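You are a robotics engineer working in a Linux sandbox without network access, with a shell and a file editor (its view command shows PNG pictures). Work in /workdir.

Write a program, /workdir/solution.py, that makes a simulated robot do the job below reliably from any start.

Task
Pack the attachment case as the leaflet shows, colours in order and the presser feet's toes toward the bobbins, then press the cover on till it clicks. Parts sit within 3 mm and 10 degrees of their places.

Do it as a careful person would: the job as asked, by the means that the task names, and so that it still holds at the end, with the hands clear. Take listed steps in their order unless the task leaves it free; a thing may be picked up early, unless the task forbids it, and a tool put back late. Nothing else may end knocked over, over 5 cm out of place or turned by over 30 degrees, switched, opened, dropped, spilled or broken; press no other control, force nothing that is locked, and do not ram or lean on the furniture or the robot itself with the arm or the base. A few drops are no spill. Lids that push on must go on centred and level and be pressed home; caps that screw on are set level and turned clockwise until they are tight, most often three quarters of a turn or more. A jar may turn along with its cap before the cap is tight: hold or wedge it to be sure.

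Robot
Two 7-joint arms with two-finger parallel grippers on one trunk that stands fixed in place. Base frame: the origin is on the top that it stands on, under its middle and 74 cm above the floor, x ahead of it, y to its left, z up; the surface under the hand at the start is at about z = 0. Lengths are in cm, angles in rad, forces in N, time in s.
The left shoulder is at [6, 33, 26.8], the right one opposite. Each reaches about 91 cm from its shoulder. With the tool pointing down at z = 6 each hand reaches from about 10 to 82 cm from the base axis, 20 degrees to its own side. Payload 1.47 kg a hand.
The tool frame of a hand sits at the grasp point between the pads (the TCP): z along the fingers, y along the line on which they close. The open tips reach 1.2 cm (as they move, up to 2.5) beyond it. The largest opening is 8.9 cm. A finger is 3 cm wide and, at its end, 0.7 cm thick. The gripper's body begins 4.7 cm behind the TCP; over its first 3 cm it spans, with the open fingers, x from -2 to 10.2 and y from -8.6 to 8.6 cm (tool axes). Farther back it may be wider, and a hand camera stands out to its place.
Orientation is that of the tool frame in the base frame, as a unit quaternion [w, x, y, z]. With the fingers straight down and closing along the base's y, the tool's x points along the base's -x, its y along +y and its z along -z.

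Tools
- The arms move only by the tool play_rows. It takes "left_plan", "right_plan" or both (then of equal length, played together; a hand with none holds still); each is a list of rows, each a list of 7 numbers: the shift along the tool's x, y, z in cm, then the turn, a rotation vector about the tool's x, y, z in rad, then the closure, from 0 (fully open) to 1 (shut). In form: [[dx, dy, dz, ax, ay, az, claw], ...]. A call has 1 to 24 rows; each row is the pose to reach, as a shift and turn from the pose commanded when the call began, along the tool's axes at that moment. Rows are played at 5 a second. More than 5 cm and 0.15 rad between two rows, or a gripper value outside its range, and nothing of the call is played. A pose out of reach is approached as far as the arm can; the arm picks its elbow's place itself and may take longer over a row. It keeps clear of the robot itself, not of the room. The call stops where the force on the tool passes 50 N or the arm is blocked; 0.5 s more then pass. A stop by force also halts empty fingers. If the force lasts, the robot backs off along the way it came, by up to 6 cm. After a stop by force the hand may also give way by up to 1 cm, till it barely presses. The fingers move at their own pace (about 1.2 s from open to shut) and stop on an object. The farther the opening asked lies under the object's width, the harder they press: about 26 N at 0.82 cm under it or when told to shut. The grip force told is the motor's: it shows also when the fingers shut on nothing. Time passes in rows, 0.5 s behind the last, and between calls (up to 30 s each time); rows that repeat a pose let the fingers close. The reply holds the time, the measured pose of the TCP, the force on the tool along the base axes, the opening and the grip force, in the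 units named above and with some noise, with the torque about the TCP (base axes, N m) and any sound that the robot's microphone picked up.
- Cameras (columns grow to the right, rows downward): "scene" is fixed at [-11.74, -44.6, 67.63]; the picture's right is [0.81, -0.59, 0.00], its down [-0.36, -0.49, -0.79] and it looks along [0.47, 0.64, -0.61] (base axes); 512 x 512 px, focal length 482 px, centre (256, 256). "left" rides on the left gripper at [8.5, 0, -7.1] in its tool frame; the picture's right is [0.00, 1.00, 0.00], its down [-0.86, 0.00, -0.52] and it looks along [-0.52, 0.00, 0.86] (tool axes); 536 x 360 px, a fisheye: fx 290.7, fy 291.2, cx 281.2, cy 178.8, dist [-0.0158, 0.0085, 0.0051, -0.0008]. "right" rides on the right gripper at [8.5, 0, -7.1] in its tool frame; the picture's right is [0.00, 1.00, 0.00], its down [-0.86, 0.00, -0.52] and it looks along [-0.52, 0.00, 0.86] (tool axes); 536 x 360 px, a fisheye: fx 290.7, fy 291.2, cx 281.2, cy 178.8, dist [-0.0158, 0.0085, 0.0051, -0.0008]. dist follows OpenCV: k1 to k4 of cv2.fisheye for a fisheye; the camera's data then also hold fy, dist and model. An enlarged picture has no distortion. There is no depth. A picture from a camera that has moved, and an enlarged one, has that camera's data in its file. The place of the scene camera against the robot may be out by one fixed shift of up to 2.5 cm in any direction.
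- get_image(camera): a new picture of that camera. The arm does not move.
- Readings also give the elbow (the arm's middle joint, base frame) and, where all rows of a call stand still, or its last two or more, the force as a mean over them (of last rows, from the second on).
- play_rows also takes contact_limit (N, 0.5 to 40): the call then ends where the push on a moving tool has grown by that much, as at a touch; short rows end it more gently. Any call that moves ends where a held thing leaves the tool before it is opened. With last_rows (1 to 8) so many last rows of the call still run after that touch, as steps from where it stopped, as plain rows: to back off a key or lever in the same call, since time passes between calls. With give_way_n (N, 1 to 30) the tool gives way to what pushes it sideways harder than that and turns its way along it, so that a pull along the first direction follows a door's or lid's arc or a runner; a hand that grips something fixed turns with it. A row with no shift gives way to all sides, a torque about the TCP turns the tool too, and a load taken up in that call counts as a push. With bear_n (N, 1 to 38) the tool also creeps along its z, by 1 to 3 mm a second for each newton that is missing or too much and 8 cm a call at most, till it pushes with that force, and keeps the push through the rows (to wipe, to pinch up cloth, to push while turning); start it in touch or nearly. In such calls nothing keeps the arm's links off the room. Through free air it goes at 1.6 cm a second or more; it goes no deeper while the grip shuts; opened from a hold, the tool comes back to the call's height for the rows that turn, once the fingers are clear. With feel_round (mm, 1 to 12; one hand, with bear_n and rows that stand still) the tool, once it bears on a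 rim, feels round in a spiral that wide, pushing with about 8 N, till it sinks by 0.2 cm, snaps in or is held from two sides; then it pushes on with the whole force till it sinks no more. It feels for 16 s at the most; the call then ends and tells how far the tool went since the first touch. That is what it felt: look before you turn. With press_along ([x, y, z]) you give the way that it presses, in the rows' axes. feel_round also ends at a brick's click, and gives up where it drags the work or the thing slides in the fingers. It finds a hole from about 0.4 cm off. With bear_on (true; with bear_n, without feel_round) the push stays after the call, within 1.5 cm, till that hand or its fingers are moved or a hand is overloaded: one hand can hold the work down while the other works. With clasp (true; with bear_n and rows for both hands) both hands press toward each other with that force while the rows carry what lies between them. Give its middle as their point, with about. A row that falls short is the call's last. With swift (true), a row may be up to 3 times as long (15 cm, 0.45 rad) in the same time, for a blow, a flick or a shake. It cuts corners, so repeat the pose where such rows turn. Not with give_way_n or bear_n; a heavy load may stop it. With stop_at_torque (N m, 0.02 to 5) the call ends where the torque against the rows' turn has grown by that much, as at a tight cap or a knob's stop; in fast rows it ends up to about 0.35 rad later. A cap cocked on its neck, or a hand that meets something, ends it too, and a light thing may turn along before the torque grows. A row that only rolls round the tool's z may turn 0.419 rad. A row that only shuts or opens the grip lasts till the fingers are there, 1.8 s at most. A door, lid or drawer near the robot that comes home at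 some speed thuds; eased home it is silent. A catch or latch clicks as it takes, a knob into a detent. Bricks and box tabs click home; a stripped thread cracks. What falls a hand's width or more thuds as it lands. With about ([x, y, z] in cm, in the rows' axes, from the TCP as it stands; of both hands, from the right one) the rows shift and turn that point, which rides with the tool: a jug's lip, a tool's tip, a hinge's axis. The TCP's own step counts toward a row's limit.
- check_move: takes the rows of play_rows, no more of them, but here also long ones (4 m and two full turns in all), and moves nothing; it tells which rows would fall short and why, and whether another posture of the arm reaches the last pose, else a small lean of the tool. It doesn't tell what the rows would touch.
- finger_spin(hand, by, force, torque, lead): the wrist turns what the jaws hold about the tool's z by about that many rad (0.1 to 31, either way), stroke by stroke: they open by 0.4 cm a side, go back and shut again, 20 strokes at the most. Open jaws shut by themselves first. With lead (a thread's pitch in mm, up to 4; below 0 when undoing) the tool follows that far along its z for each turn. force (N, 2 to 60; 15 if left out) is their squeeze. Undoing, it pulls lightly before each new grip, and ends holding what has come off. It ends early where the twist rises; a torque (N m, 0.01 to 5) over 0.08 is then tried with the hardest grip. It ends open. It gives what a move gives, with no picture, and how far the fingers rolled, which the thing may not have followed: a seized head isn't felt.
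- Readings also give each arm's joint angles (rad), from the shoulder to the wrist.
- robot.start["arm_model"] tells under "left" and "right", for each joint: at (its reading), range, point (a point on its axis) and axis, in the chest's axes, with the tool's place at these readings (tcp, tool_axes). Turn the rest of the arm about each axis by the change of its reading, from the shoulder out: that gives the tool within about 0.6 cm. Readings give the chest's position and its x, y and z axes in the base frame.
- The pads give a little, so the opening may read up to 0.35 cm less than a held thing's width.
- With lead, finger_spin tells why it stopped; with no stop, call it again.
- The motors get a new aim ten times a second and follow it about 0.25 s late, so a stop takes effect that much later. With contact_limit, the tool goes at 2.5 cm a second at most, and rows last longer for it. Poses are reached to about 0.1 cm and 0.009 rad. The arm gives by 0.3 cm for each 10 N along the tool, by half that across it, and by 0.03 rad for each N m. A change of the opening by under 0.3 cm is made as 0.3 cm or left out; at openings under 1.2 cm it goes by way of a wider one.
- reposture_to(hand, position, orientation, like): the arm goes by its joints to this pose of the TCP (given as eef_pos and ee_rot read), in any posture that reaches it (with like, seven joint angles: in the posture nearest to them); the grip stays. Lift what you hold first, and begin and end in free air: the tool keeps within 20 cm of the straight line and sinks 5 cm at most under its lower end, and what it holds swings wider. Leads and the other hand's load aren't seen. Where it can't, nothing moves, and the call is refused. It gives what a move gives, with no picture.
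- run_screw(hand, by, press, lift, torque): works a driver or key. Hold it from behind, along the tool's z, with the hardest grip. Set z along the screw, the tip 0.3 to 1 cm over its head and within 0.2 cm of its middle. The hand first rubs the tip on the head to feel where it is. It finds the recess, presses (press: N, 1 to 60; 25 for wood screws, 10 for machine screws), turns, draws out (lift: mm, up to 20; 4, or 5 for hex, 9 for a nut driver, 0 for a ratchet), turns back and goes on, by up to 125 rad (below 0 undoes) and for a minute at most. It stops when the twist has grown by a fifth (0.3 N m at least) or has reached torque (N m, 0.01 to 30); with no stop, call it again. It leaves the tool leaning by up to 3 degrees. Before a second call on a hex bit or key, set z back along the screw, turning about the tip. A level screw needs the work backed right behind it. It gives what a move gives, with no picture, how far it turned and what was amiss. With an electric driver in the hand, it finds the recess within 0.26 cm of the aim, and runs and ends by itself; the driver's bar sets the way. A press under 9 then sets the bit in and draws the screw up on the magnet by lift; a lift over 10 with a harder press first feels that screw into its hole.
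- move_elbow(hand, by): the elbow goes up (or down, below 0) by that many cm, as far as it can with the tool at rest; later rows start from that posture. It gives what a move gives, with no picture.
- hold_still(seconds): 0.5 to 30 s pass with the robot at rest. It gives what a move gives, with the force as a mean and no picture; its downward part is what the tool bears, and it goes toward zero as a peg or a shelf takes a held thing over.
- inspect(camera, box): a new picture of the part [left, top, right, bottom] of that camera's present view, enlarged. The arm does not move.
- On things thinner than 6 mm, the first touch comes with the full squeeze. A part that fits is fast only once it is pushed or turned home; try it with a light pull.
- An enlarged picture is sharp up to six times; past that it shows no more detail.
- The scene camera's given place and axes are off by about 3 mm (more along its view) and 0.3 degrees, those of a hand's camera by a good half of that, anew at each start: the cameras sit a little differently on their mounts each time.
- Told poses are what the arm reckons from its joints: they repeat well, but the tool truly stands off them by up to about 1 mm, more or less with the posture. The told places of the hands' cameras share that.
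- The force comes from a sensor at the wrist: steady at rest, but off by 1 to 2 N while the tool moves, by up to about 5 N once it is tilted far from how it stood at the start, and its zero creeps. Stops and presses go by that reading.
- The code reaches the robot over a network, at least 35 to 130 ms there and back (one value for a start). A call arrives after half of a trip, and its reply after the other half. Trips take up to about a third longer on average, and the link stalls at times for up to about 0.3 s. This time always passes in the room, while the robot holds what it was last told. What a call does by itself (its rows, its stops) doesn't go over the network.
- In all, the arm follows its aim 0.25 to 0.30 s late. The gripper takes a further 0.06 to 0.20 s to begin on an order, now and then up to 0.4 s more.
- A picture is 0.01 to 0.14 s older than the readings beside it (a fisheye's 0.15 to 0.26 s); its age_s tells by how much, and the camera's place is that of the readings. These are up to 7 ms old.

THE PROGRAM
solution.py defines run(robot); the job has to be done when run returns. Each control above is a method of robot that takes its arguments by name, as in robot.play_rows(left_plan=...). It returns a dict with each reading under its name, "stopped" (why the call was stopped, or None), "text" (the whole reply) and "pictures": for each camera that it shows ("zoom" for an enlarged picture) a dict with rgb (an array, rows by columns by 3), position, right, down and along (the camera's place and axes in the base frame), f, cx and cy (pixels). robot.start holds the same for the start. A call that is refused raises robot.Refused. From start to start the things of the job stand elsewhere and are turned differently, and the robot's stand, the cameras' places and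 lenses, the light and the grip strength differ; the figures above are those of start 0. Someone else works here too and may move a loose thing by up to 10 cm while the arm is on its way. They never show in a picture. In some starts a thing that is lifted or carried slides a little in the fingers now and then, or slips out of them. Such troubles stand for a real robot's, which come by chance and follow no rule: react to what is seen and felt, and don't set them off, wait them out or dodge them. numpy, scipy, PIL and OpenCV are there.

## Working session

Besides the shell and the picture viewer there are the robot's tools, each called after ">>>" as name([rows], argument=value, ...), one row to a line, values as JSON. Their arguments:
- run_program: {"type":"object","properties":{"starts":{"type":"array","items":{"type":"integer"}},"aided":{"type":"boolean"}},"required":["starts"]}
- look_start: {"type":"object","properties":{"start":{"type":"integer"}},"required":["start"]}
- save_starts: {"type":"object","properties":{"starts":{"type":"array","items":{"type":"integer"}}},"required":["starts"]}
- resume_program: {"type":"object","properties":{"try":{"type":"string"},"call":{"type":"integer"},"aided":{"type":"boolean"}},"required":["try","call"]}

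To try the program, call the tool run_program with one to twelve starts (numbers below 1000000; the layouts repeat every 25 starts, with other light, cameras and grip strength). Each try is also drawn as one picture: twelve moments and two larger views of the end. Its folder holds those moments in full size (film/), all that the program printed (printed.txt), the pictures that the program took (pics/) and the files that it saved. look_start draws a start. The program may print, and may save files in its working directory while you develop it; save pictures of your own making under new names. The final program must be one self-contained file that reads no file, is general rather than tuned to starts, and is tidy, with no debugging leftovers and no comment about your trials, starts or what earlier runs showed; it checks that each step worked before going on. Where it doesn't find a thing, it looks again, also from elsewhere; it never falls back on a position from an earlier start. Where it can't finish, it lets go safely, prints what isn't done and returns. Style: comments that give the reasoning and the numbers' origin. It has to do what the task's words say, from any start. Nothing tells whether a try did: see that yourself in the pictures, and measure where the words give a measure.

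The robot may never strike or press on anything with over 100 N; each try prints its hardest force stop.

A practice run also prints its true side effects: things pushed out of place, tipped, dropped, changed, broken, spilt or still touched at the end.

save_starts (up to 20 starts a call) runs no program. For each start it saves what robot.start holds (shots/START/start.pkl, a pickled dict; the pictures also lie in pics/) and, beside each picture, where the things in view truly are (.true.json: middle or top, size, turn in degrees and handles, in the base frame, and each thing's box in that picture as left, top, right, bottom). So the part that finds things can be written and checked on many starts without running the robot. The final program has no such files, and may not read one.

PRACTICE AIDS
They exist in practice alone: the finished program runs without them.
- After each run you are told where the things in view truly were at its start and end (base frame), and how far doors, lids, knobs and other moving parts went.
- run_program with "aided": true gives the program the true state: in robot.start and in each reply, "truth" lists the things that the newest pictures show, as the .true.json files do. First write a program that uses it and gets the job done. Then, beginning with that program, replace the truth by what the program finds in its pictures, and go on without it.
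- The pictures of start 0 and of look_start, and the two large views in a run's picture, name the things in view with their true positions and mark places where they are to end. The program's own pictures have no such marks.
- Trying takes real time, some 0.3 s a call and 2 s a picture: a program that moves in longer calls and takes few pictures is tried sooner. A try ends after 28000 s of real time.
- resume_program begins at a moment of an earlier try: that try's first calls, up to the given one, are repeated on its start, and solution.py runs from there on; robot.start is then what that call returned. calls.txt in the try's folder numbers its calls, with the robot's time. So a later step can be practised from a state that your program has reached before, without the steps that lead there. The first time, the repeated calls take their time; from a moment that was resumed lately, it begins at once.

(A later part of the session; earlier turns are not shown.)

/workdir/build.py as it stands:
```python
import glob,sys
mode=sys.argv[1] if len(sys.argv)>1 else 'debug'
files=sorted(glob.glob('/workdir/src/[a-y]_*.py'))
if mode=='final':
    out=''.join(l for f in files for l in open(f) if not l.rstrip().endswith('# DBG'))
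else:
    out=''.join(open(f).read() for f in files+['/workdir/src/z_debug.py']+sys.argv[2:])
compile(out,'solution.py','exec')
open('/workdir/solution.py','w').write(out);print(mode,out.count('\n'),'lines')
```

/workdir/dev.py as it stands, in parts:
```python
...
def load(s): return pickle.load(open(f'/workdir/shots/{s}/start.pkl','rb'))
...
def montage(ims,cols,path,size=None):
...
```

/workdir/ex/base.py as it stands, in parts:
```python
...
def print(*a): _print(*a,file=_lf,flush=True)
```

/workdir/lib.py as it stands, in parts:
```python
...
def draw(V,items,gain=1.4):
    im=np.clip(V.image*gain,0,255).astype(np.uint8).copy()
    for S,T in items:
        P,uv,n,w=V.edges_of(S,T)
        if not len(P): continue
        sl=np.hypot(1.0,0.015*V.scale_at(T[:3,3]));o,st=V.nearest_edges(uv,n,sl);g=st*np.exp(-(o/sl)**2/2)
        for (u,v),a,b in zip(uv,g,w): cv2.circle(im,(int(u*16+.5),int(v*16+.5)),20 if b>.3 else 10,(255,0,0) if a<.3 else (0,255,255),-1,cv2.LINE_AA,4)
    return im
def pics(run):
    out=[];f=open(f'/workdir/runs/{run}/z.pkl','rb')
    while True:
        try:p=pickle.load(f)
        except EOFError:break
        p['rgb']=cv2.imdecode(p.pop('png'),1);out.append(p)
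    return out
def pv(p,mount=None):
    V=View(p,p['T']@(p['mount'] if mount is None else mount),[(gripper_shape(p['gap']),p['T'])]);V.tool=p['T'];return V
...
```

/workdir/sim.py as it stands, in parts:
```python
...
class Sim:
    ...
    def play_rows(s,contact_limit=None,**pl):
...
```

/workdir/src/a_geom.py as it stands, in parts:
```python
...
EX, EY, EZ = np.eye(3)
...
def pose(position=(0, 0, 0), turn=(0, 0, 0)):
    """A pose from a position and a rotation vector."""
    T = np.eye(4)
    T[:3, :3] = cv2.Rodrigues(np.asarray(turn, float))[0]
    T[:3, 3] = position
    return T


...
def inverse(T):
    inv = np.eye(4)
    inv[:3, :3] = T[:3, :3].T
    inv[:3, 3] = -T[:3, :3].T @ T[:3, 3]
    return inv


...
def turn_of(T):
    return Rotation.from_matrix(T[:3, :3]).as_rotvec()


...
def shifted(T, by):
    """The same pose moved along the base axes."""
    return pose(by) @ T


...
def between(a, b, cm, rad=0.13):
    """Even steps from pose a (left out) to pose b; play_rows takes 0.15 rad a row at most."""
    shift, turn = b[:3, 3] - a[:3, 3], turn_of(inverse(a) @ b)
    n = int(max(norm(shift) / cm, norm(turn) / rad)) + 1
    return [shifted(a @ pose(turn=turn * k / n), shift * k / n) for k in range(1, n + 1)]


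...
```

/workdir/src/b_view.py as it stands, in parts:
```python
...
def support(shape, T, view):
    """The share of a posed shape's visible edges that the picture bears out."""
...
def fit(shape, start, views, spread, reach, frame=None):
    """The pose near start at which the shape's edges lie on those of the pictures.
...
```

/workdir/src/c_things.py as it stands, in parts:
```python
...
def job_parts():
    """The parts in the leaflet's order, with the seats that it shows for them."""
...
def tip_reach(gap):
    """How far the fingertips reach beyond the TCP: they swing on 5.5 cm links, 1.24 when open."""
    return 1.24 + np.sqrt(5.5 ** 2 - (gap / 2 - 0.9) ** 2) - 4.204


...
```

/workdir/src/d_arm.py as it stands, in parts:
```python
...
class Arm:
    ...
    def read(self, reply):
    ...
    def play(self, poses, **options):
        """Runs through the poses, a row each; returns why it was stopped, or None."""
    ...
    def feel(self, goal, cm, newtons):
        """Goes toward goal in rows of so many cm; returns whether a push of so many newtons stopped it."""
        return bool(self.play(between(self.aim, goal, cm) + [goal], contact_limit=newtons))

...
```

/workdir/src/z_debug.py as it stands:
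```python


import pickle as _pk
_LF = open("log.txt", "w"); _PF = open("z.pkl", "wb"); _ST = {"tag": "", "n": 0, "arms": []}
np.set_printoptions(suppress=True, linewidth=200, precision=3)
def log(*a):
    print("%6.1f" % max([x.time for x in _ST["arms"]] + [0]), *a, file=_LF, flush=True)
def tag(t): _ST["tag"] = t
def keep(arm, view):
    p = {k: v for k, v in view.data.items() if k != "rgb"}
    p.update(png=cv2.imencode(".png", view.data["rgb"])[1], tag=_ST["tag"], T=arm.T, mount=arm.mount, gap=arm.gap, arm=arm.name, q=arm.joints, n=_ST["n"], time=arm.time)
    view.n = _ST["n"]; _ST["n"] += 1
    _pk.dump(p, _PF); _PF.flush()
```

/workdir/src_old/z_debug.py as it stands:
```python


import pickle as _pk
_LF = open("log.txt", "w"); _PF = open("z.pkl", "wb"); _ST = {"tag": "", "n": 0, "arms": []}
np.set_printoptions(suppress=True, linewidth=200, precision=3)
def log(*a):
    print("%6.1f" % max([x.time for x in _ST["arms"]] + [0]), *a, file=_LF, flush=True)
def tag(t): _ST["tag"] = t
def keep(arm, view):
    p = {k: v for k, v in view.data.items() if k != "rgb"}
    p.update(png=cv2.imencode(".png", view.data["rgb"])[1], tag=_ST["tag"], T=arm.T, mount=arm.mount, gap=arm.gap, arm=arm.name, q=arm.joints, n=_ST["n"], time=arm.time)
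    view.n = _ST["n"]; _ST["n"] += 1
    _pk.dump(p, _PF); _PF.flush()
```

```bash
cd /workdir && for f in runs/02[0-7]*/log.txt; do python - $f <<'E'
import sys,re,numpy as np
L=open(sys.argv[1]).read().split('\n')
for i,l in enumerate(L):
    if ' held fit ' in l:
        v=re.findall(r'\[([^\]]*)\]',l); d=np.array(v[0].split(),float); r=np.array(v[1].split(),float)
        if abs(d[2])>0.03 or abs(d[0])>0.13 or abs(r[1])>0.03:
            nxt=next((m for m in L[i+1:i+4] if 'probe' in m or 'MISHAP' in m),'')
            print(sys.argv[1][5:16],l[16:70],'|',nxt[7:45])
E
done | head -90
```

```text
020_start0/ 97 0.87 [-0.045 -0.001  0.034] [-0.001  0.028  0.002] | probe orange needle pack short 0.01 si
020_start0/ 114 0.66 [-0.039 -0.057  0.069] [-0.003  0.035  0.003] | probe seam guide short 0.10 side [-0.0
020_start14 335 0.87 [-0.148 -0.011  0.019] [-0.001  0.01   0.002] | probe orange needle pack short -0.02 s
020_start21 82 0.94 [-0.01   0.012 -0.025] [ 0.001  0.038 -0.   ] | probe orange needle pack short -0.03 s
020_start21 99 0.76 [0.016 0.012 0.045] [-0.002  0.005  0.002] | probe cover short 0.38 side [ 0.025 -0
020_start21 107 0.75 [-0.003  0.004  0.06 ] [ 0.001 -0.006  0.001] | probe cover short 0.37 side [ 0.039 -0
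020_start21 108 0.77 [-0.001  0.006  0.06 ] [-0.    -0.005  0.002] | probe cover short 0.19 side [-0.015  0
020_start21 109 0.77 [-0.016  0.006 -0.181] [-0.     0.004  0.002] | probe cover short 0.21 side [0.02  0.0
020_start21 110 0.78 [-0.024  0.003 -0.147] [-0.001  0.022  0.002] | probe cover short 0.46 side [ 0.007 -0
020_start21 111 0.55 [-0.184  0.011 -0.009] [ 0.002 -0.001 -0.001] | probe cover short -0.00 side [ 0.    -
020_start21 115 0.75 [0.007 0.007 0.056] [-0.001 -0.002  0.002] | probe cover short 0.38 side [0.077 0.0
020_start21 116 0.77 [0.01  0.003 0.059] [ 0.001 -0.001  0.002] | probe cover short 0.40 side [0.001 0.0
020_start21 117 0.77 [0.01  0.004 0.057] [-0.001  0.     0.002] | probe cover short 0.21 side [-0.015  0
020_start21 118 0.73 [-0.085  0.018 -0.139] [-0.002  0.016  0.   ] | probe cover short 0.46 side [0.039 0.0
020_start21 119 0.72 [-0.083  0.016 -0.133] [-0.002  0.019 -0.   ] | probe cover short 0.50 side [0.009 0.0
020_start21 124 0.76 [-0.007  0.005  0.062] [-0.    -0.002  0.002] | probe cover short 0.32 side [ 0.009 -0
020_start21 125 0.75 [-0.004  0.008  0.065] [0.001 0.001 0.001] | probe cover short 0.41 side [0.064 0.0
020_start21 126 0.74 [-0.01   0.004  0.061] [-0.001  0.003  0.002] | probe cover short 0.32 side [-0.028  0
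020_start21 127 0.75 [-0.009  0.005  0.058] [-0.001  0.009  0.002] | probe cover short 0.32 side [0.042 0.0
020_start21 128 0.76 [-0.006  0.004  0.062] [-0.     0.01   0.002] | probe cover short 0.51 side [-0.033 -0
020_start21 129 0.75 [-0.008  0.009  0.06 ] [-0.001  0.011  0.002] | probe cover short 0.36 side [-0.012  0
020_start21 133 0.75 [0.037 0.002 0.066] [0.003 0.001 0.002] | probe cover short 0.38 side [ 0.026 -0
020_start21 134 0.76 [ 0.038 -0.     0.066] [0.002 0.001 0.002] | probe cover short 0.29 side [-0.006  0
020_start21 138 0.77 [0.049 0.006 0.053] [-0.     0.003  0.001] | probe cover short 0.27 side [-0.02   0
020_start21 139 0.76 [-0.051  0.016 -0.134] [-0.001  0.019  0.   ] | probe cover short 0.37 side [0.027 0.0
020_start21 140 0.74 [-0.044  0.013 -0.133] [-0.001  0.019  0.   ] | probe cover short 0.43 side [-0.001  0
020_start21 141 0.71 [-0.067  0.012 -0.126] [-0.001  0.023  0.001] | probe cover short 0.33 side [ 0.057 -0
020_start21 142 0.78 [0.037 0.008 0.12 ] [-0.     0.021  0.002] | probe cover short 0.35 side [0.022 0.0
020_start21 143 0.71 [-0.034  0.015  0.141] [-0.002  0.026  0.   ] | probe cover short 0.38 side [0.022 0.0
020_start4/ 52 0.89 [-0.167 -0.016 -0.006] [0.    0.005 0.002] | probe gliding foot short -0.07 side [-
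020_start4/ 74 0.95 [-0.063 -0.016  0.339] [-0.002  0.038  0.002] | probe orange needle pack short 0.00 si
020_start4/ 87 0.76 [-0.009 -0.017 -0.006] [-0.     0.039  0.   ] | probe seam guide short 0.07 side [0.05
022_start4/ 67 0.91 [ 0.057 -0.017 -0.091] [ 0.     0.002 -0.001] | probe zip foot short 0.02 side [0.007 
022_start4/ 92 0.81 [-0.018 -0.018  0.295] [ 0.    -0.001  0.003] | probe zip foot short -0.05 side [-0.01
022_start4/ 97 0.81 [ 0.025 -0.017  0.336] [ 0.001 -0.008  0.004] | probe zip foot short -0.04 side [0.085
022_start4/ 107 0.82 [-0.01  -0.019  0.575] [ 0.    -0.021  0.004] | probe zip foot short -0.01 side [-0.03
023_start12 72 0.90 [-0.011  0.001  0.039] [-0.     0.032  0.   ] | probe orange needle pack short 0.21 si
023_start12 74 0.92 [-0.     0.003  0.027] [-0.     0.031  0.   ] | probe orange needle pack short 0.01 si
023_start12 78 0.87 [ 0.016 -0.003 -0.064] [-0.001  0.012  0.   ] | probe purple needle pack short 0.08 si
023_start14 85 0.87 [ 0.026 -0.021 -0.047] [ 0.001  0.004 -0.001] | probe purple needle pack short 0.25 si
023_start14 103 0.71 [-0.015 -0.026  0.045] [ 0.002  0.001 -0.001] | probe cover short 0.03 side [-0.012  0
023_start21 40 0.89 [ 0.045  0.011 -0.07 ] [-0.001 -0.005 -0.   ] | probe yellow bobbin short 0.05 side [0
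023_start21 102 0.88 [ 0.026  0.01  -0.005] [-0.002  0.05   0.001] | probe orange needle pack short -0.08 s
023_start21 114 0.78 [ 0.031  0.016 -0.061] [0.    0.027 0.   ] | probe seam guide short 0.02 side [0.01
023_start23 69 0.93 [ 0.     0.016 -0.114] [-0.001  0.024  0.001] | probe orange needle pack short -0.03 s
023_start23 86 0.67 [ 0.019 -0.017  0.1  ] [ 0.003 -0.001 -0.   ] | probe cover short 0.07 side [-0.026  0
023_start24 59 0.88 [ 0.104  0.007 -0.168] [ 0.    -0.002 -0.001] | probe bobbin case short -0.03 side [-0
023_start24 63 0.83 [ 0.091  0.005 -0.165] [ 0.001 -0.004 -0.01 ] | probe bobbin case short -0.05 side [0.
023_start24 96 0.88 [ 0.14  -0.003 -0.149] [-0.     0.036  0.   ] | probe purple needle pack short -0.03 s
023_start24 101 0.85 [ 0.109  0.007 -0.169] [-0.003  0.002  0.   ] | probe oil bottle short 0.02 side [0.02
023_start24 145 0.76 [-0.03  -0.021  0.038] [ 0.001  0.033 -0.   ] | probe seam guide short 0.21 side [ 0.0
023_start24 147 0.77 [-0.042 -0.019  0.05 ] [0.001 0.033 0.   ] | probe seam guide short 0.07 side [-0.0
023_start6/ 168 0.52 [ 0.229 -0.117 -0.254] [-0.     0.015  0.003] | probe bobbin case short 0.54 side [-0.
023_start6/ 170 0.51 [ 0.208 -0.112 -0.234] [0.    0.015 0.004] | probe bobbin case short 0.44 side [ 0.
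023_start6/ 172 0.50 [ 0.172 -0.108 -0.202] [ 0.001 -0.014 -0.   ] | MISHAP bobbin case it has turned in th
023_start6/ 200 0.48 [ 0.101 -0.1   -0.112] [ 0.001 -0.005  0.003] | MISHAP bobbin case it has turned in th
023_start6/ 285 0.34 [-0.122 -0.043  0.278] [ 0.001 -0.013  0.   ] | MISHAP oil bottle it has turned in the
023_start9/ 31 0.89 [-0.011 -0.003 -0.135] [-0. -0.  0.] | probe red bobbin short 0.05 side [-0.0
023_start9/ 106 0.85 [-0.007 -0.015  0.151] [-0.001 -0.002 -0.03 ] | probe bobbin case short -0.03 side [0.
027_start12 68 0.82 [-0.065 -0.006  0.196] [ 0.     0.    -0.032] | probe bobbin case short 0.00 side [-0.
027_start12 89 0.89 [-0.004 -0.008  0.28 ] [0.    0.012 0.001] | probe purple needle pack short 0.04 si
027_start24 50 0.84 [-0.05  -0.01   0.302] [-0.001 -0.002  0.003] | probe zip foot short 0.21 side [-0.013
027_start24 52 0.82 [-0.05  -0.008  0.299] [-0.001 -0.002  0.004] | probe zip foot short 0.23 side [-0.014
027_start24 54 0.84 [-0.049 -0.008  0.296] [-0.001 -0.002  0.004] | probe zip foot short -0.06 side [0.02 
027_start24 95 0.90 [ 0.114  0.006 -0.175] [-0.001  0.001  0.002] | probe bobbin case short -0.02 side [-0
027_start24 157 0.85 [ 0.123  0.009 -0.171] [-0.004  0.008  0.   ] | probe oil bottle short 0.01 side [ 0.0
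027_start6/ 45 0.90 [ 0.119 -0.017 -0.11 ] [-0.001  0.004  0.   ] | probe yellow bobbin short 0.77 side [-
027_start6/ 47 0.91 [ 0.121 -0.017 -0.112] [-0.001  0.005  0.   ] | probe yellow bobbin short 0.65 side [ 
027_start6/ 49 0.90 [ 0.116 -0.017 -0.106] [-0.001  0.005  0.   ] | probe yellow bobbin short 0.76 side [ 
027_start6/ 51 0.89 [ 0.118 -0.017 -0.108] [-0.001  0.006  0.   ] | probe yellow bobbin short 0.08 side [-
027_start6/ 85 0.84 [ 0.018 -0.022 -0.093] [ 0.003 -0.007 -0.001] | probe hemming foot short 0.00 side [-0
027_start9/ 39 0.82 [ 0.014  0.001 -0.091] [ 0.     0.006 -0.   ] | probe yellow bobbin short 0.11 side [-
027_start9/ 92 0.75 [ 0.028  0.01  -0.023] [0.001 0.035 0.   ] | probe seam guide short 0.06 side [-0.0
```

```bash
cd /workdir && grep -n "mount" runs/027_start6/log.txt; cat > tmp.py <<'E'
from lib import *
P=pics('027_start6'); parts={p.name:p for p in job_parts()}
ims=[]
for n in (45,55):
    p=P[n]; V=pv(p); _,name,rel=p['tag']; part=parts[name]; T0=p['T']@rel; w=2.1
    tips=p['T']@pose((0,0,tip_reach(w)))
    for lab,T in [('fix%d'%i,fit(part.shape, shifted(T0, tips[:3, 0] * x), [V], (0.15, 0.08, 0.01, 0.004, 0.006, 0.004), 0.08, tips)) for i,x in enumerate((0,-.12,.12))]+[('free',fit(part.shape, T0, [V], (0.4, 0.08, 0.4, 0.004, 0.15, 0.004), 0.1, tips))]:
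        D=inverse(tips)@T@inverse(T0)@tips; print(n,lab,'%.3f'%support(part.shape,T,V),D[:3,3],turn_of(D))
        if lab in('fix0','free'): ims.append(draw(V,[(part.shape,T)]))
montage(ims,2,'v/a.png')
E
python tmp.py
```

```text
510: 120.0 mount 5 [ 0.145 -0.006  0.037  0.006  0.002 -0.003 25.995  8.516  0.031 -1.569] [0.542 0.541 0.632 0.524 0.465 0.527]
638: 288.3 mount 5 [-0.04   0.12   0.163  0.001 -0.002 -0.001 26.021  8.482  0.006 -1.572] [0.8   1.09  0.357 0.459 0.386 0.432]
45 fix0 0.837 [ 0.019 -0.022 -0.007] [ 0.    -0.007  0.   ]
45 fix1 0.829 [ 0.012 -0.022 -0.005] [ 0.    -0.008  0.   ]
45 fix2 0.842 [ 0.02  -0.022 -0.007] [ 0.    -0.006 -0.   ]
45 free 0.899 [ 0.12  -0.017 -0.111] [-0.001  0.004  0.   ]
55 fix0 0.847 [-0.011 -0.024 -0.002] [ 0.    -0.006  0.   ]
55 fix1 0.835 [-0.014 -0.025 -0.001] [ 0.    -0.006  0.   ]
55 fix2 0.859 [-0.004 -0.023 -0.006] [ 0.    -0.005 -0.   ]
55 free 0.864 [-0.119 -0.025  0.096] [ 0.    -0.026 -0.   ]
```

View /workdir/v/a.png

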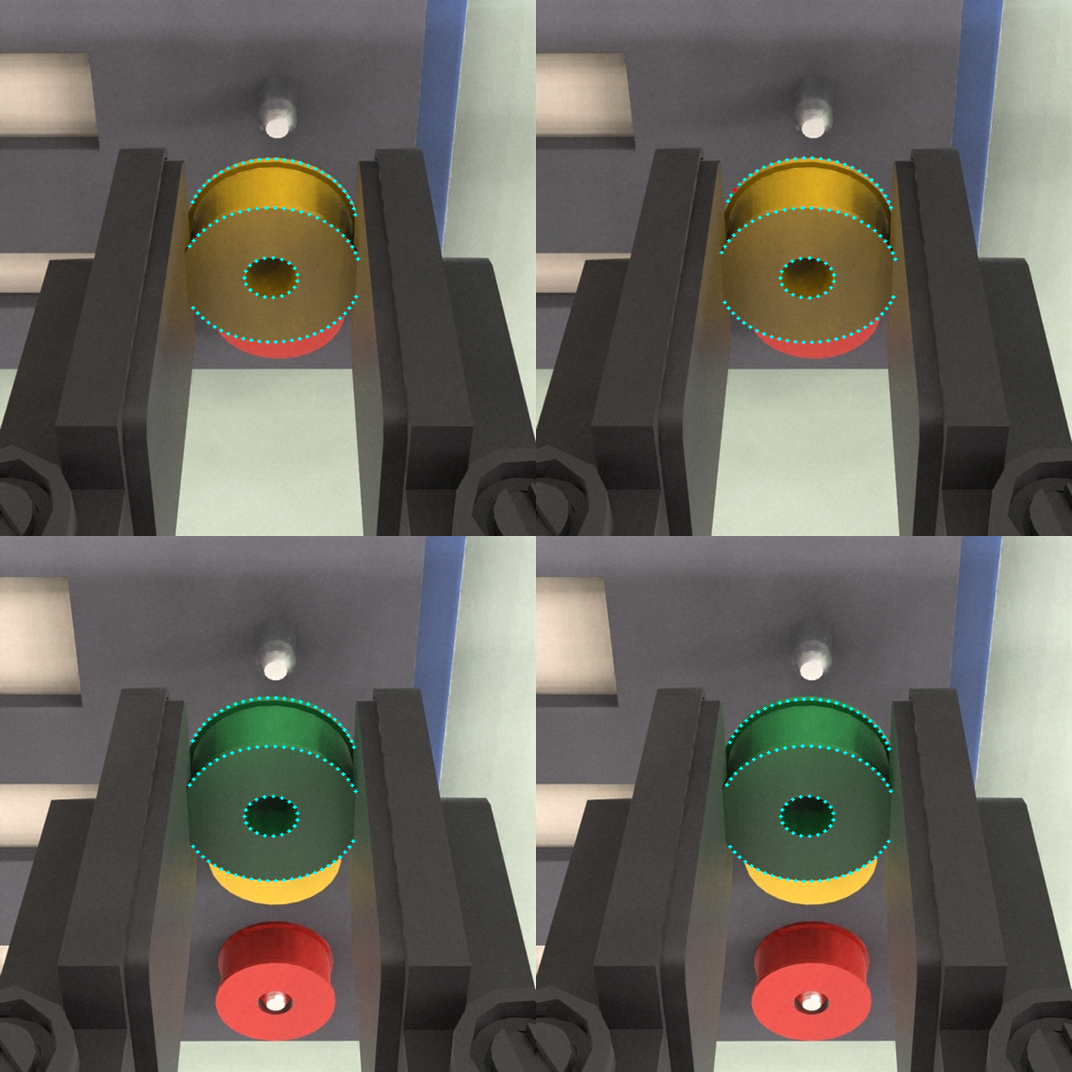

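```bash
cd /workdir && ls ex; cat ex/cover.py | head -50; cat ex/up.py | head -30
```

```text
base.py
cover.py
drops.py
e1.py
e2.py
e3.py
e4.py
e5.py
e6.py
e7.py
s1.py
s2.py
stat.py
track.py
up.py

import traceback
class Proxy:
    def __init__(s, robot, start): s._r, s.start = robot, start
    def __getattr__(s, k): return getattr(s._r, k)
def resumed(robot, run, n):
    """A job in the state after the survey of an earlier try."""
    st = _pk.load(open("/workdir/shots/%d/start.pkl" % n, "rb"))
    job = Job(Proxy(robot, st)); sc = job.scout
    f = open("/workdir/runs/%s/z.pkl" % run, "rb"); k = 0; charts = []
    while True:
        try: p = _pk.load(f)
        except EOFError: break
        a = job.arms[p["arm"] == "right"]; a.mount = p["mount"]; a.calibrated = a.calibrated or abs(p["mount"] - MOUNT).max() > 0
        if p["tag"] in ("survey", "start") and k < 6:
            p["rgb"] = cv2.imdecode(p["png"], 1)
            if p["rgb"].shape[0] == 360:
                k += 1; charts.append(Chart(View(p, p["T"] @ p["mount"], [(gripper_shape(p["gap"]), p["T"])]))); job.room.take_in(charts[-1])
    r = robot.hold_still(seconds=0.5)
    for a in job.arms: a.read(r); a.asked = a.gap
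    sc.untouched = False
    return job, charts
def finish_setup(job, charts):
    pts = charts[0].points
    score, T = spot_leaflet(charts[2:], (job.room.within_walls(pts) > 0) & (norm(pts - job.case.place) < 45))
    job.room.leaflet = [(leaflet_body(), T)]
    job.room.bare |= heights_of(job.room.fixed() + job.room.loose(), 7) > 0
    job.room.mark_clutter()
DROPS = [(-12, -2, 5.0, 0.5), (-3, 4, 5.0, 0.2), (-15.5, -3, 5.0, 0.0), (1.0, -6, 5.0, -0.3), (0.6, 0.5, 4.6, 0.0), (0, 0, 3.0, 0)]
def run(robot):
    job, charts = resumed(robot, "020_start4", 4)
    sc = job.scout
    for p in job.parts: p.packed, p.merit = True, 1.0
    sc.set_case(upright(31.0, 18.5, 0, -PI / 2))
    job.cover.T, job.cover.merit = upright(30.44, 47.4, 0, 0.738), 1.0
    finish_setup(job, charts); job.arms[1].parked = True; job.reviewed = True
    seat = job.seat
    def dropping(plan):
        if plan.part is not job.cover or not DROPS: return seat(plan)
        x, y, z, yaw = DROPS.pop(0); arm = plan.arm
        if z < 4:
            held = job.look_at_seat(plan); T = sc.seat_for(job.cover, plan.goal) @ inverse(held)
            arm.go(shifted(T, 4.8 * EZ)); arm.go(shifted(T, z * EZ))
        else:
            T = job.case.T @ upright(x, y, 1 + z, yaw) @ inverse(job.case.T) @ (sc.seat_for(job.cover, plan.goal) @ pose((0, 0, -1))) @ plan.grip.tool
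            arm.go(T)
        job.cover.T = arm.T @ inverse(plan.grip.tool); arm.set_gap(3.0)
        arm.go(shifted(arm.T, np.array([0, 0, 1.0])))
        log("INJECT", x, y, z, yaw, job.cover.T[:3, 3], [(t["centre"], t.get("yaw"), t.get("tilt")) for t in robot.get_image(camera="scene").get("truth", []) if "cover" in t["name"]])
        job.load = None; job.cover.lose()

def run(robot):
    job = Job(robot); L, R = job.arms
    for arm in job.arms: arm.go(shifted(arm.T, (HIGH - arm.T[2, 3]) * EZ), 4.5)
    for yaw in (-1.9, 2.6): R.go(hand_pose((41, -21, 36), yaw), 3)
    R.go(hand_pose((37, -10, 54), 2.2, -1.1), 3)
    for bearing, reach, z in ((-0.96, 28, 14), (-0.96, 36, 14), (-0.3, 34, 14), (0.6, 40, 14), (1.1, 40, 14)):
        T = L.over(L.shoulder * (1, 1, 0) + (reach * np.cos(bearing), reach * np.sin(bearing), z), 2.6, 0)
        L.go(T, 3)
        q = Rotation.from_matrix(T[:3, :3]).as_quat()[[3, 0, 1, 2]]
        L.read(robot.reposture_to(hand="left", position=list(T[:3, 3]), orientation=list(q), like=list(L.posture(T))))
        tag(("arm", L.joints)); R.zoom(L.shoulder + (10 * np.cos(bearing), 10 * np.sin(bearing), 15), 32); log(L.joints)
```

```bash
cd /workdir && cat > ex/snap.py <<'E'

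class Proxy:
    def __init__(s, robot, start): s._r, s.start = robot, start
    def __getattr__(s, k): return getattr(s._r, k)
def run(robot):
    st = _pk.load(open("/workdir/shots/9/start.pkl", "rb"))
    a = Arm(Proxy(robot, st), "right"); _ST["arms"] = [a]
    def tell(what):
        r = robot.get_image(camera="scene"); r2 = robot.get_image(camera="right")
        log(what, "T", a.T[:3, 3], "F", a.force, "heard", repr(a.heard), "gap", a.gap); a.heard = ""
        for t in {t["name"]: t for t in r.get("truth", []) + r2.get("truth", [])}.values():
            if "cover" in t["name"] or "attachment" in t["name"]: log("    ", t)
    log(robot.start["text"][:1500])
    a.read(robot.hold_still(seconds=0.5)); a.asked = 0.8
    tell("start")
    for n in (28, 28, 40, 40):
        rows = between(a.aim, shifted(a.T, -3 * EZ), 0.15)[:23]
        r = robot.play_rows(**a.rows(rows), contact_limit=n); a.aim = rows[-1]; a.read(r); log(r["text"][:900])
        tell("press %d" % n)
        a.play(between(a.aim, shifted(a.T, 0.6 * EZ), 0.2) + [shifted(a.T, 0.6 * EZ)] * 3); tell("pull")
        a.feel(shifted(a.T, -1 * EZ), 0.1, 2.5); tell("down")
E
python build.py debug ex/snap.py
```

```text
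debug 2458 lines
```

>>> resume_program(try="027_start9", call=406, aided=true)

```text
start 9: the program ran to its end; ended at 681 s after 39 calls; force stops 0; side effects: case cover is still touched; picture: runs/028_start9/film.png
truly, at the start (base frame, cm): plastic bobbin middle [30.6, -41.2, 0.5], turned -51.0 degrees; plastic bobbin middle [37.7, -3.1, 0.5], turned -25.0 degrees; plastic bobbin middle [14.8, -40.0, 0.5], turned 151.0 degrees; plastic bobbin middle [2.8, -12.7, 0.5], turned 163.0 degrees; bobbin case middle [33.9, -16.6, 0.7], turned 23.0 degrees; bobbin case middle [10.1, -9.7, 0.7], turned 3.0 degrees; zip foot middle [40.9, -30.9, 1.2], turned -124.0 degrees; gliding foot middle [37.7, -12.0, 1.2], turned -131.0 degrees; hemming foot middle [8.6, -17.1, 1.2], turned -14.0 degrees; needle pack middle [29.4, -29.7, 0.8], turned 162.0 degrees; needle pack middle [16.0, -12.3, 0.8], turned 163.0 degrees; oil bottle middle [48.8, -32.5, 2.1], turned 160.0 degrees; seam guide middle [26.8, -18.2, 0.8], turned -166.0 degrees; clear cover middle [28.2, 29.0, 3.5], turned 163.0 degrees; case leaflet middle [52.4, 7.2, 13.3], turned -89.0 degrees; attachment case middle [26.0, 3.5, 1.3], turned -90.0 degrees
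truly, at the end (base frame, cm): plastic bobbin middle [21.5, 10.6, 2.1], turned 40.0 degrees; plastic bobbin middle [21.4, 7.0, 2.1], turned -111.0 degrees; plastic bobbin middle [21.5, 3.5, 2.1], turned -118.0 degrees; plastic bobbin middle [21.4, -0.2, 2.1], turned -114.0 degrees; bobbin case middle [21.6, -4.3, 1.9], turned 90.0 degrees; bobbin case middle [25.6, -4.3, 1.9], turned 90.0 degrees; zip foot middle [25.8, 10.9, 2.4], turned -90.0 degrees; gliding foot middle [25.7, 7.3, 2.4], turned -90.0 degrees; hemming foot middle [25.8, 3.6, 2.4], turned -90.0 degrees; needle pack middle [30.4, 9.6, 2.0], turned -90.0 degrees; needle pack middle [30.3, 3.3, 2.0], turned 90.0 degrees; oil bottle middle [30.0, -3.8, 3.3], turned 160.0 degrees; seam guide middle [25.7, -0.3, 2.0], turned -90.0 degrees; clear cover middle [25.9, 3.1, 4.5], turned 90.0 degrees; attachment case middle [25.9, 3.1, 1.3], turned -90.0 degrees; case leaflet middle [52.4, 7.2, 13.3], turned -89.0 degrees
```

```bash
cd /workdir && cut -c1-330 runs/028_start9/log.txt | grep -v "joint\|elbow\|chest\|^left_\|^time\|^$" | head -90
```

```text
   0.0 time: 646.8
right_eef_pos: [25.99, 3.67, 9.06]
right_ee_rot: [-0.001, 0.705, 0.709, 0.0]
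right_contact_force: [-0.2, 0.6, 1.2]
right_ft_torque: [-0.04, -0.08, -0.01]
right_finger_gap: 1.6
right_grip_force: 21.5
stopped in row 11 (right hand): the force on the tool changed by as much as was asked; the commanded pose now lies on the row's line, as far along as the tool got
 647.9 start T [25.95  3.62  9.06] F [0.  1.5 0.3] heard '' gap 1.6
 647.9      {'name': 'clear cover', 'centre': [26.0, 3.5, 4.6], 'size': [20.4, 14.0, 6.9], 'yaw': 90.0, 'tilt': 0, 'foot_top_z': [1.1, 8.1]}
 647.9      {'name': 'attachment case', 'centre': [26.0, 3.5, 1.3], 'size': [21.0, 14.6, 2.5], 'yaw': -90.0, 'tilt': 0, 'foot_top_z': [0.0, 2.5]}
 651.0 time: 651.0
right_eef_pos: [25.99, 3.68, 9.01]
right_ee_rot: [-0.003, 0.706, 0.708, 0.001]
right_contact_force: [-0.4, 0.5, 1.6]
right_ft_torque: [0.11, -0.04, -0.02]
right_finger_gap: 1.6
right_grip_force: 21.3
stopped in row 11 (right hand): the force on the tool changed by as much as was asked; the commanded pose now lies on th
 651.0 press 28 T [25.99  3.68  9.01] F [-0.4  0.5  1.6] heard '' gap 1.6
 651.0      {'name': 'clear cover', 'centre': [26.0, 3.5, 4.6], 'size': [20.4, 14.0, 6.9], 'yaw': 90.0, 'tilt': 0, 'foot_top_z': [1.1, 8.0]}
 651.0      {'name': 'attachment case', 'centre': [26.0, 3.5, 1.3], 'size': [21.0, 14.6, 2.5], 'yaw': -90.0, 'tilt': 0, 'foot_top_z': [0.0, 2.5]}
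 653.2 pull T [25.93  3.61  9.55] F [-0.2  0.4 -1. ] heard '' gap 1.6
 653.2      {'name': 'clear cover', 'centre': [26.0, 3.4, 5.1], 'size': [20.4, 14.0, 6.9], 'yaw': 90.0, 'tilt': 0, 'foot_top_z': [1.6, 8.6]}
 653.2      {'name': 'attachment case', 'centre': [26.0, 3.5, 1.3], 'size': [21.0, 14.6, 2.5], 'yaw': -90.0, 'tilt': 0, 'foot_top_z': [0.0, 2.5]}
 655.9 down T [25.93  3.63  9.04] F [1.1 1.9 0.1] heard '' gap 1.6
 655.9      {'name': 'clear cover', 'centre': [26.0, 3.5, 4.6], 'size': [20.4, 14.0, 6.9], 'yaw': 90.0, 'tilt': 0, 'foot_top_z': [1.1, 8.1]}
 655.9      {'name': 'attachment case', 'centre': [26.0, 3.5, 1.3], 'size': [21.0, 14.6, 2.5], 'yaw': -90.0, 'tilt': 0, 'foot_top_z': [0.0, 2.5]}
 659.1 time: 659.1
right_eef_pos: [25.93, 3.65, 9.01]
right_ee_rot: [-0.002, 0.706, 0.708, -0.001]
right_contact_force: [0.2, 0.5, 1.6]
right_ft_torque: [0.15, -0.06, -0.02]
right_finger_gap: 1.6
right_grip_force: 20.7
stopped in row 11 (right hand): the force on the tool changed by as much as was asked; the commanded pose now lies on t
 659.1 press 28 T [25.93  3.65  9.01] F [0.2 0.5 1.6] heard '' gap 1.6
 659.1      {'name': 'clear cover', 'centre': [26.0, 3.5, 4.6], 'size': [20.4, 14.0, 6.9], 'yaw': 90.0, 'tilt': 0, 'foot_top_z': [1.1, 8.1]}
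 659.1      {'name': 'attachment case', 'centre': [26.0, 3.5, 1.3], 'size': [21.0, 14.6, 2.5], 'yaw': -90.0, 'tilt': 0, 'foot_top_z': [0.0, 2.5]}
 661.3 pull T [25.91  3.59  9.58] F [ 0.   0.2 -0.8] heard '' gap 1.6
 661.3      {'name': 'clear cover', 'centre': [26.0, 3.4, 5.1], 'size': [20.4, 14.0, 6.9], 'yaw': 90.0, 'tilt': 0, 'foot_top_z': [1.6, 8.7]}
 661.3      {'name': 'attachment case', 'centre': [26.0, 3.5, 1.3], 'size': [21.0, 14.6, 2.5], 'yaw': -90.0, 'tilt': 0, 'foot_top_z': [0.0, 2.5]}
 663.9 down T [25.94  3.59  9.  ] F [0.  0.5 0.6] heard '' gap 1.6
 663.9      {'name': 'clear cover', 'centre': [26.0, 3.4, 4.6], 'size': [20.4, 14.0, 6.9], 'yaw': 90.0, 'tilt': 0, 'foot_top_z': [1.1, 8.0]}
 663.9      {'name': 'attachment case', 'centre': [26.0, 3.5, 1.3], 'size': [21.0, 14.6, 2.5], 'yaw': -90.0, 'tilt': 0, 'foot_top_z': [0.0, 2.5]}
 668.2 right STOP stopped in row 17 (right hand): the force on the tool changed by as much as was asked; the commanded pose now lies on the row's line, as far along as the tool got HEARD snap at [25.89  3.66  8.63] gap 1.6 F [-2.   1.5  1.2]
 668.2 time: 668.2
right_eef_pos: [25.89, 3.66, 8.63]
right_ee_rot: [-0.001, 0.705, 0.709, -0.001]
right_contact_force: [-2.0, 1.5, 1.2]
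right_ft_torque: [0.04, 0.0, -0.05]
right_finger_gap: 1.6
right_grip_force: 22.1
heard: snap
stopped in row 17 (right hand): the force on the tool changed by as much as was asked; the commanded pose no
 668.2 press 40 T [25.89  3.66  8.63] F [-2.   1.5  1.2] heard 'snap' gap 1.6
 668.2      {'name': 'clear cover', 'centre': [26.0, 3.4, 4.5], 'size': [20.4, 14.0, 6.9], 'yaw': 90.0, 'tilt': 0, 'foot_top_z': [1.0, 7.9]}
 668.2      {'name': 'attachment case', 'centre': [26.0, 3.4, 1.3], 'size': [21.0, 14.6, 2.5], 'yaw': -90.0, 'tilt': 0, 'foot_top_z': [0.0, 2.5]}
 670.4 pull T [25.97  3.5   9.  ] F [ 0.1  0.3 -7.5] heard '' gap 1.6
 670.4      {'name': 'clear cover', 'centre': [26.0, 3.2, 4.8], 'size': [20.4, 14.0, 6.9], 'yaw': 90.0, 'tilt': 0, 'foot_top_z': [1.3, 8.4]}
 670.4      {'name': 'attachment case', 'centre': [26.0, 3.2, 1.6], 'size': [21.0, 14.6, 2.5], 'yaw': -90.0, 'tilt': 0, 'foot_top_z': [0.3, 2.9]}
 672.8 down T [25.93  3.51  8.61] F [-1.4 -2.3 -1.8] heard '' gap 1.6
 672.8      {'name': 'clear cover', 'centre': [26.0, 3.2, 4.5], 'size': [20.4, 14.0, 6.9], 'yaw': 90.0, 'tilt': 0, 'foot_top_z': [1.0, 7.9]}
 672.8      {'name': 'attachment case', 'centre': [26.0, 3.2, 1.3], 'size': [21.0, 14.6, 2.5], 'yaw': -90.0, 'tilt': 0, 'foot_top_z': [0.0, 2.5]}
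 676.3 time: 676.3
right_eef_pos: [25.93, 3.5, 8.6]
right_ee_rot: [-0.001, 0.705, 0.709, -0.004]
right_contact_force: [-1.7, -2.5, 0.5]
right_ft_torque: [0.0, -0.03, -0.03]
right_finger_gap: 1.6
right_grip_force: 21.4
stopped in row 13 (right hand): the force on the tool changed by as much as was asked; the commanded pose now lies on the r
 676.3 press 40 T [25.93  3.5   8.6 ] F [-1.7 -2.5  0.5] heard '' gap 1.6
 676.3      {'name': 'clear cover', 'centre': [26.0, 3.2, 4.5], 'size': [20.4, 14.0, 6.9], 'yaw': 90.0, 'tilt': 0, 'foot_top_z': [1.0, 7.9]}
 676.3      {'name': 'attachment case', 'centre': [26.0, 3.2, 1.3], 'size': [21.0, 14.6, 2.5], 'yaw': -90.0, 'tilt': 0, 'foot_top_z': [0.0, 2.5]}
 678.5 pull T [25.92  3.44  8.97] F [ 0.1  0.1 -7.9] heard '' gap 1.6
 678.5      {'name': 'clear cover', 'centre': [25.9, 3.1, 4.8], 'size': [20.4, 14.0, 6.9], 'yaw': 90.0, 'tilt': 0, 'foot_top_z': [1.3, 8.3]}
 678.5      {'name': 'attachment case', 'centre': [25.9, 3.1, 1.6], 'size': [21.0, 14.6, 2.5], 'yaw': -90.0, 'tilt': 0, 'foot_top_z': [0.3, 2.9]}
 681.1 down T [25.89  3.44  8.61] F [-1.1 -1.4 -0.4] heard '' gap 1.6
 681.1      {'name': 'clear cover', 'centre': [25.9, 3.1, 4.5], 'size': [20.4, 14.0, 6.9], 'yaw': 90.0, 'tilt': 0, 'foot_top_z': [1.0, 7.9]}
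 681.1      {'name': 'attachment case', 'centre': [25.9, 3.1, 1.3], 'size': [21.0, 14.6, 2.5], 'yaw': -90.0, 'tilt': 0, 'foot_top_z': [0.0, 2.5]}
```

```bash
cd /workdir && grep -B3 -A3 REFUSED runs/027_start6/log.txt | cut -c1-200; grep -n "reposture" runs/027_start6/calls.txt | grep -v "reposture_to$" | head; grep -A8 "== gliding" v/sim_7_0_41_-1.txt | cut -c1-200 | head -20; grep -B12 -A3 "HIT" v/sim_14_0_31_23.txt | grep -v "rollout\|no route"| cut -c1-200 | head -30
```

```text
 576.3 no route left [30.3  8.7 10.7] [  7.6 -17.3   7.3] [ 1.052 -0.234 -0.276  2.663 -0.101  0.698 -2.278]
 576.3 option left oil bottle cost 1.3 w 2.60 1.4 lean 0.00 put -0.00 twists -1.60 -1.00 goal [ 20.  -11.5  -0.1] None
 576.3 option left oil bottle cost 1.8 w 2.60 1.4 lean 0.50 put -0.50 twists -2.11 -1.98 goal [ 20.  -11.5  -0.1] 19
 595.5 REFUSED reposture [  4.668 -15.622   7.188]
 596.4 elbow left 0.25 0.25 [1.237 0.288 0.51 ] [1.237 0.288 0.51 ] [-0.033  0.015  0.029]
 596.4 pick fit 109 0.87 [ 0.501 -0.125  0.013] 0.0
 601.5 gripped 2.59 [ 0.063  0.    -0.03 ] [0.5 0.3 0.6]
== gliding foot [ 68.5 -19.3   1.2]
gliding foot: no arm can take it where it lies
MISHAP gliding foot no arm can take it where it lies
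== gliding foot False
elbow left 1.38 -0.00 [ 1.359 -0.382 -0.925] [ 0.355 -0.222  0.   ] [0. 0. 0.]
elbow left 0.20 0.00 [ 0.282 -0.289 -0.404] [-0.2  -0.26  0.  ] [ 0. -0.  0.]
parked left [45.193 40.947 36.   ] 0.2
elbow right 0.21 0.00 [-0.035  0.565  0.304] [0.185 0.546 0.   ] [-0.  0.  0.]
elbow right 0.49 0.00 [-0.309  0.554  0.425] [0.052 0.518 0.   ] [-0.  0.  0.]
elbow right 1.36 0.00 [ 0.685  0.637 -0.669] [0.139 0.527 0.   ] [-0.  0.  0.]
study views 2
== gliding foot [ 68.5 -19.3   1.2]
gliding foot: no arm can take it where it lies
MISHAP gliding foot no arm can take it where it lies
== gliding foot False
study views 2
== gliding foot [ 68.5 -19.3   1.2]
gliding foot: no arm can take it where it lies
MISHAP gliding foot no arm can take it where it lies
== gliding foot False
gripped 1.9857393352401598 [ 0.  0. -0.] [0. 0. 0.]
carry 18 top 4.6
probe blue bobbin short -0.02 side [ 0. -0.] [0. 0. 0.]
== zip foot [10.3 23.2  1.2]
option right zip foot cost 2.9 w 0.80 1.4 lean 0.50 put -0.50 twists -1.85 -1.98 goal [21.5 -6.   0. ] None
option right zip foot cost 3.2 w 0.80 1.4 lean 0.50 put -0.50 twists -1.85 -0.98 goal [21.5 -6.   0. ] None
option right zip foot cost 5.4 w 0.80 1.4 lean 0.90 put 0.90 twists 1.30 1.03 goal [21.5 -6.   0. ] 15
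elbow right 0.34 0.00 [0.86  0.637 0.302] [1.116 0.619 0.   ] [ 0. -0.  0.]
gripped 0.6999999999999998 [ 0. -0. -0.] [0. 0. 0.]
carry 19 top 2.9
HIT stand
set down [ 0.097 -0.188  0.018] lean 0.00 fall 0.02
== zip foot [21.6  -6.19  1.2 ]
parked right [ 39.003 -55.586  36.   ] -0.6
```

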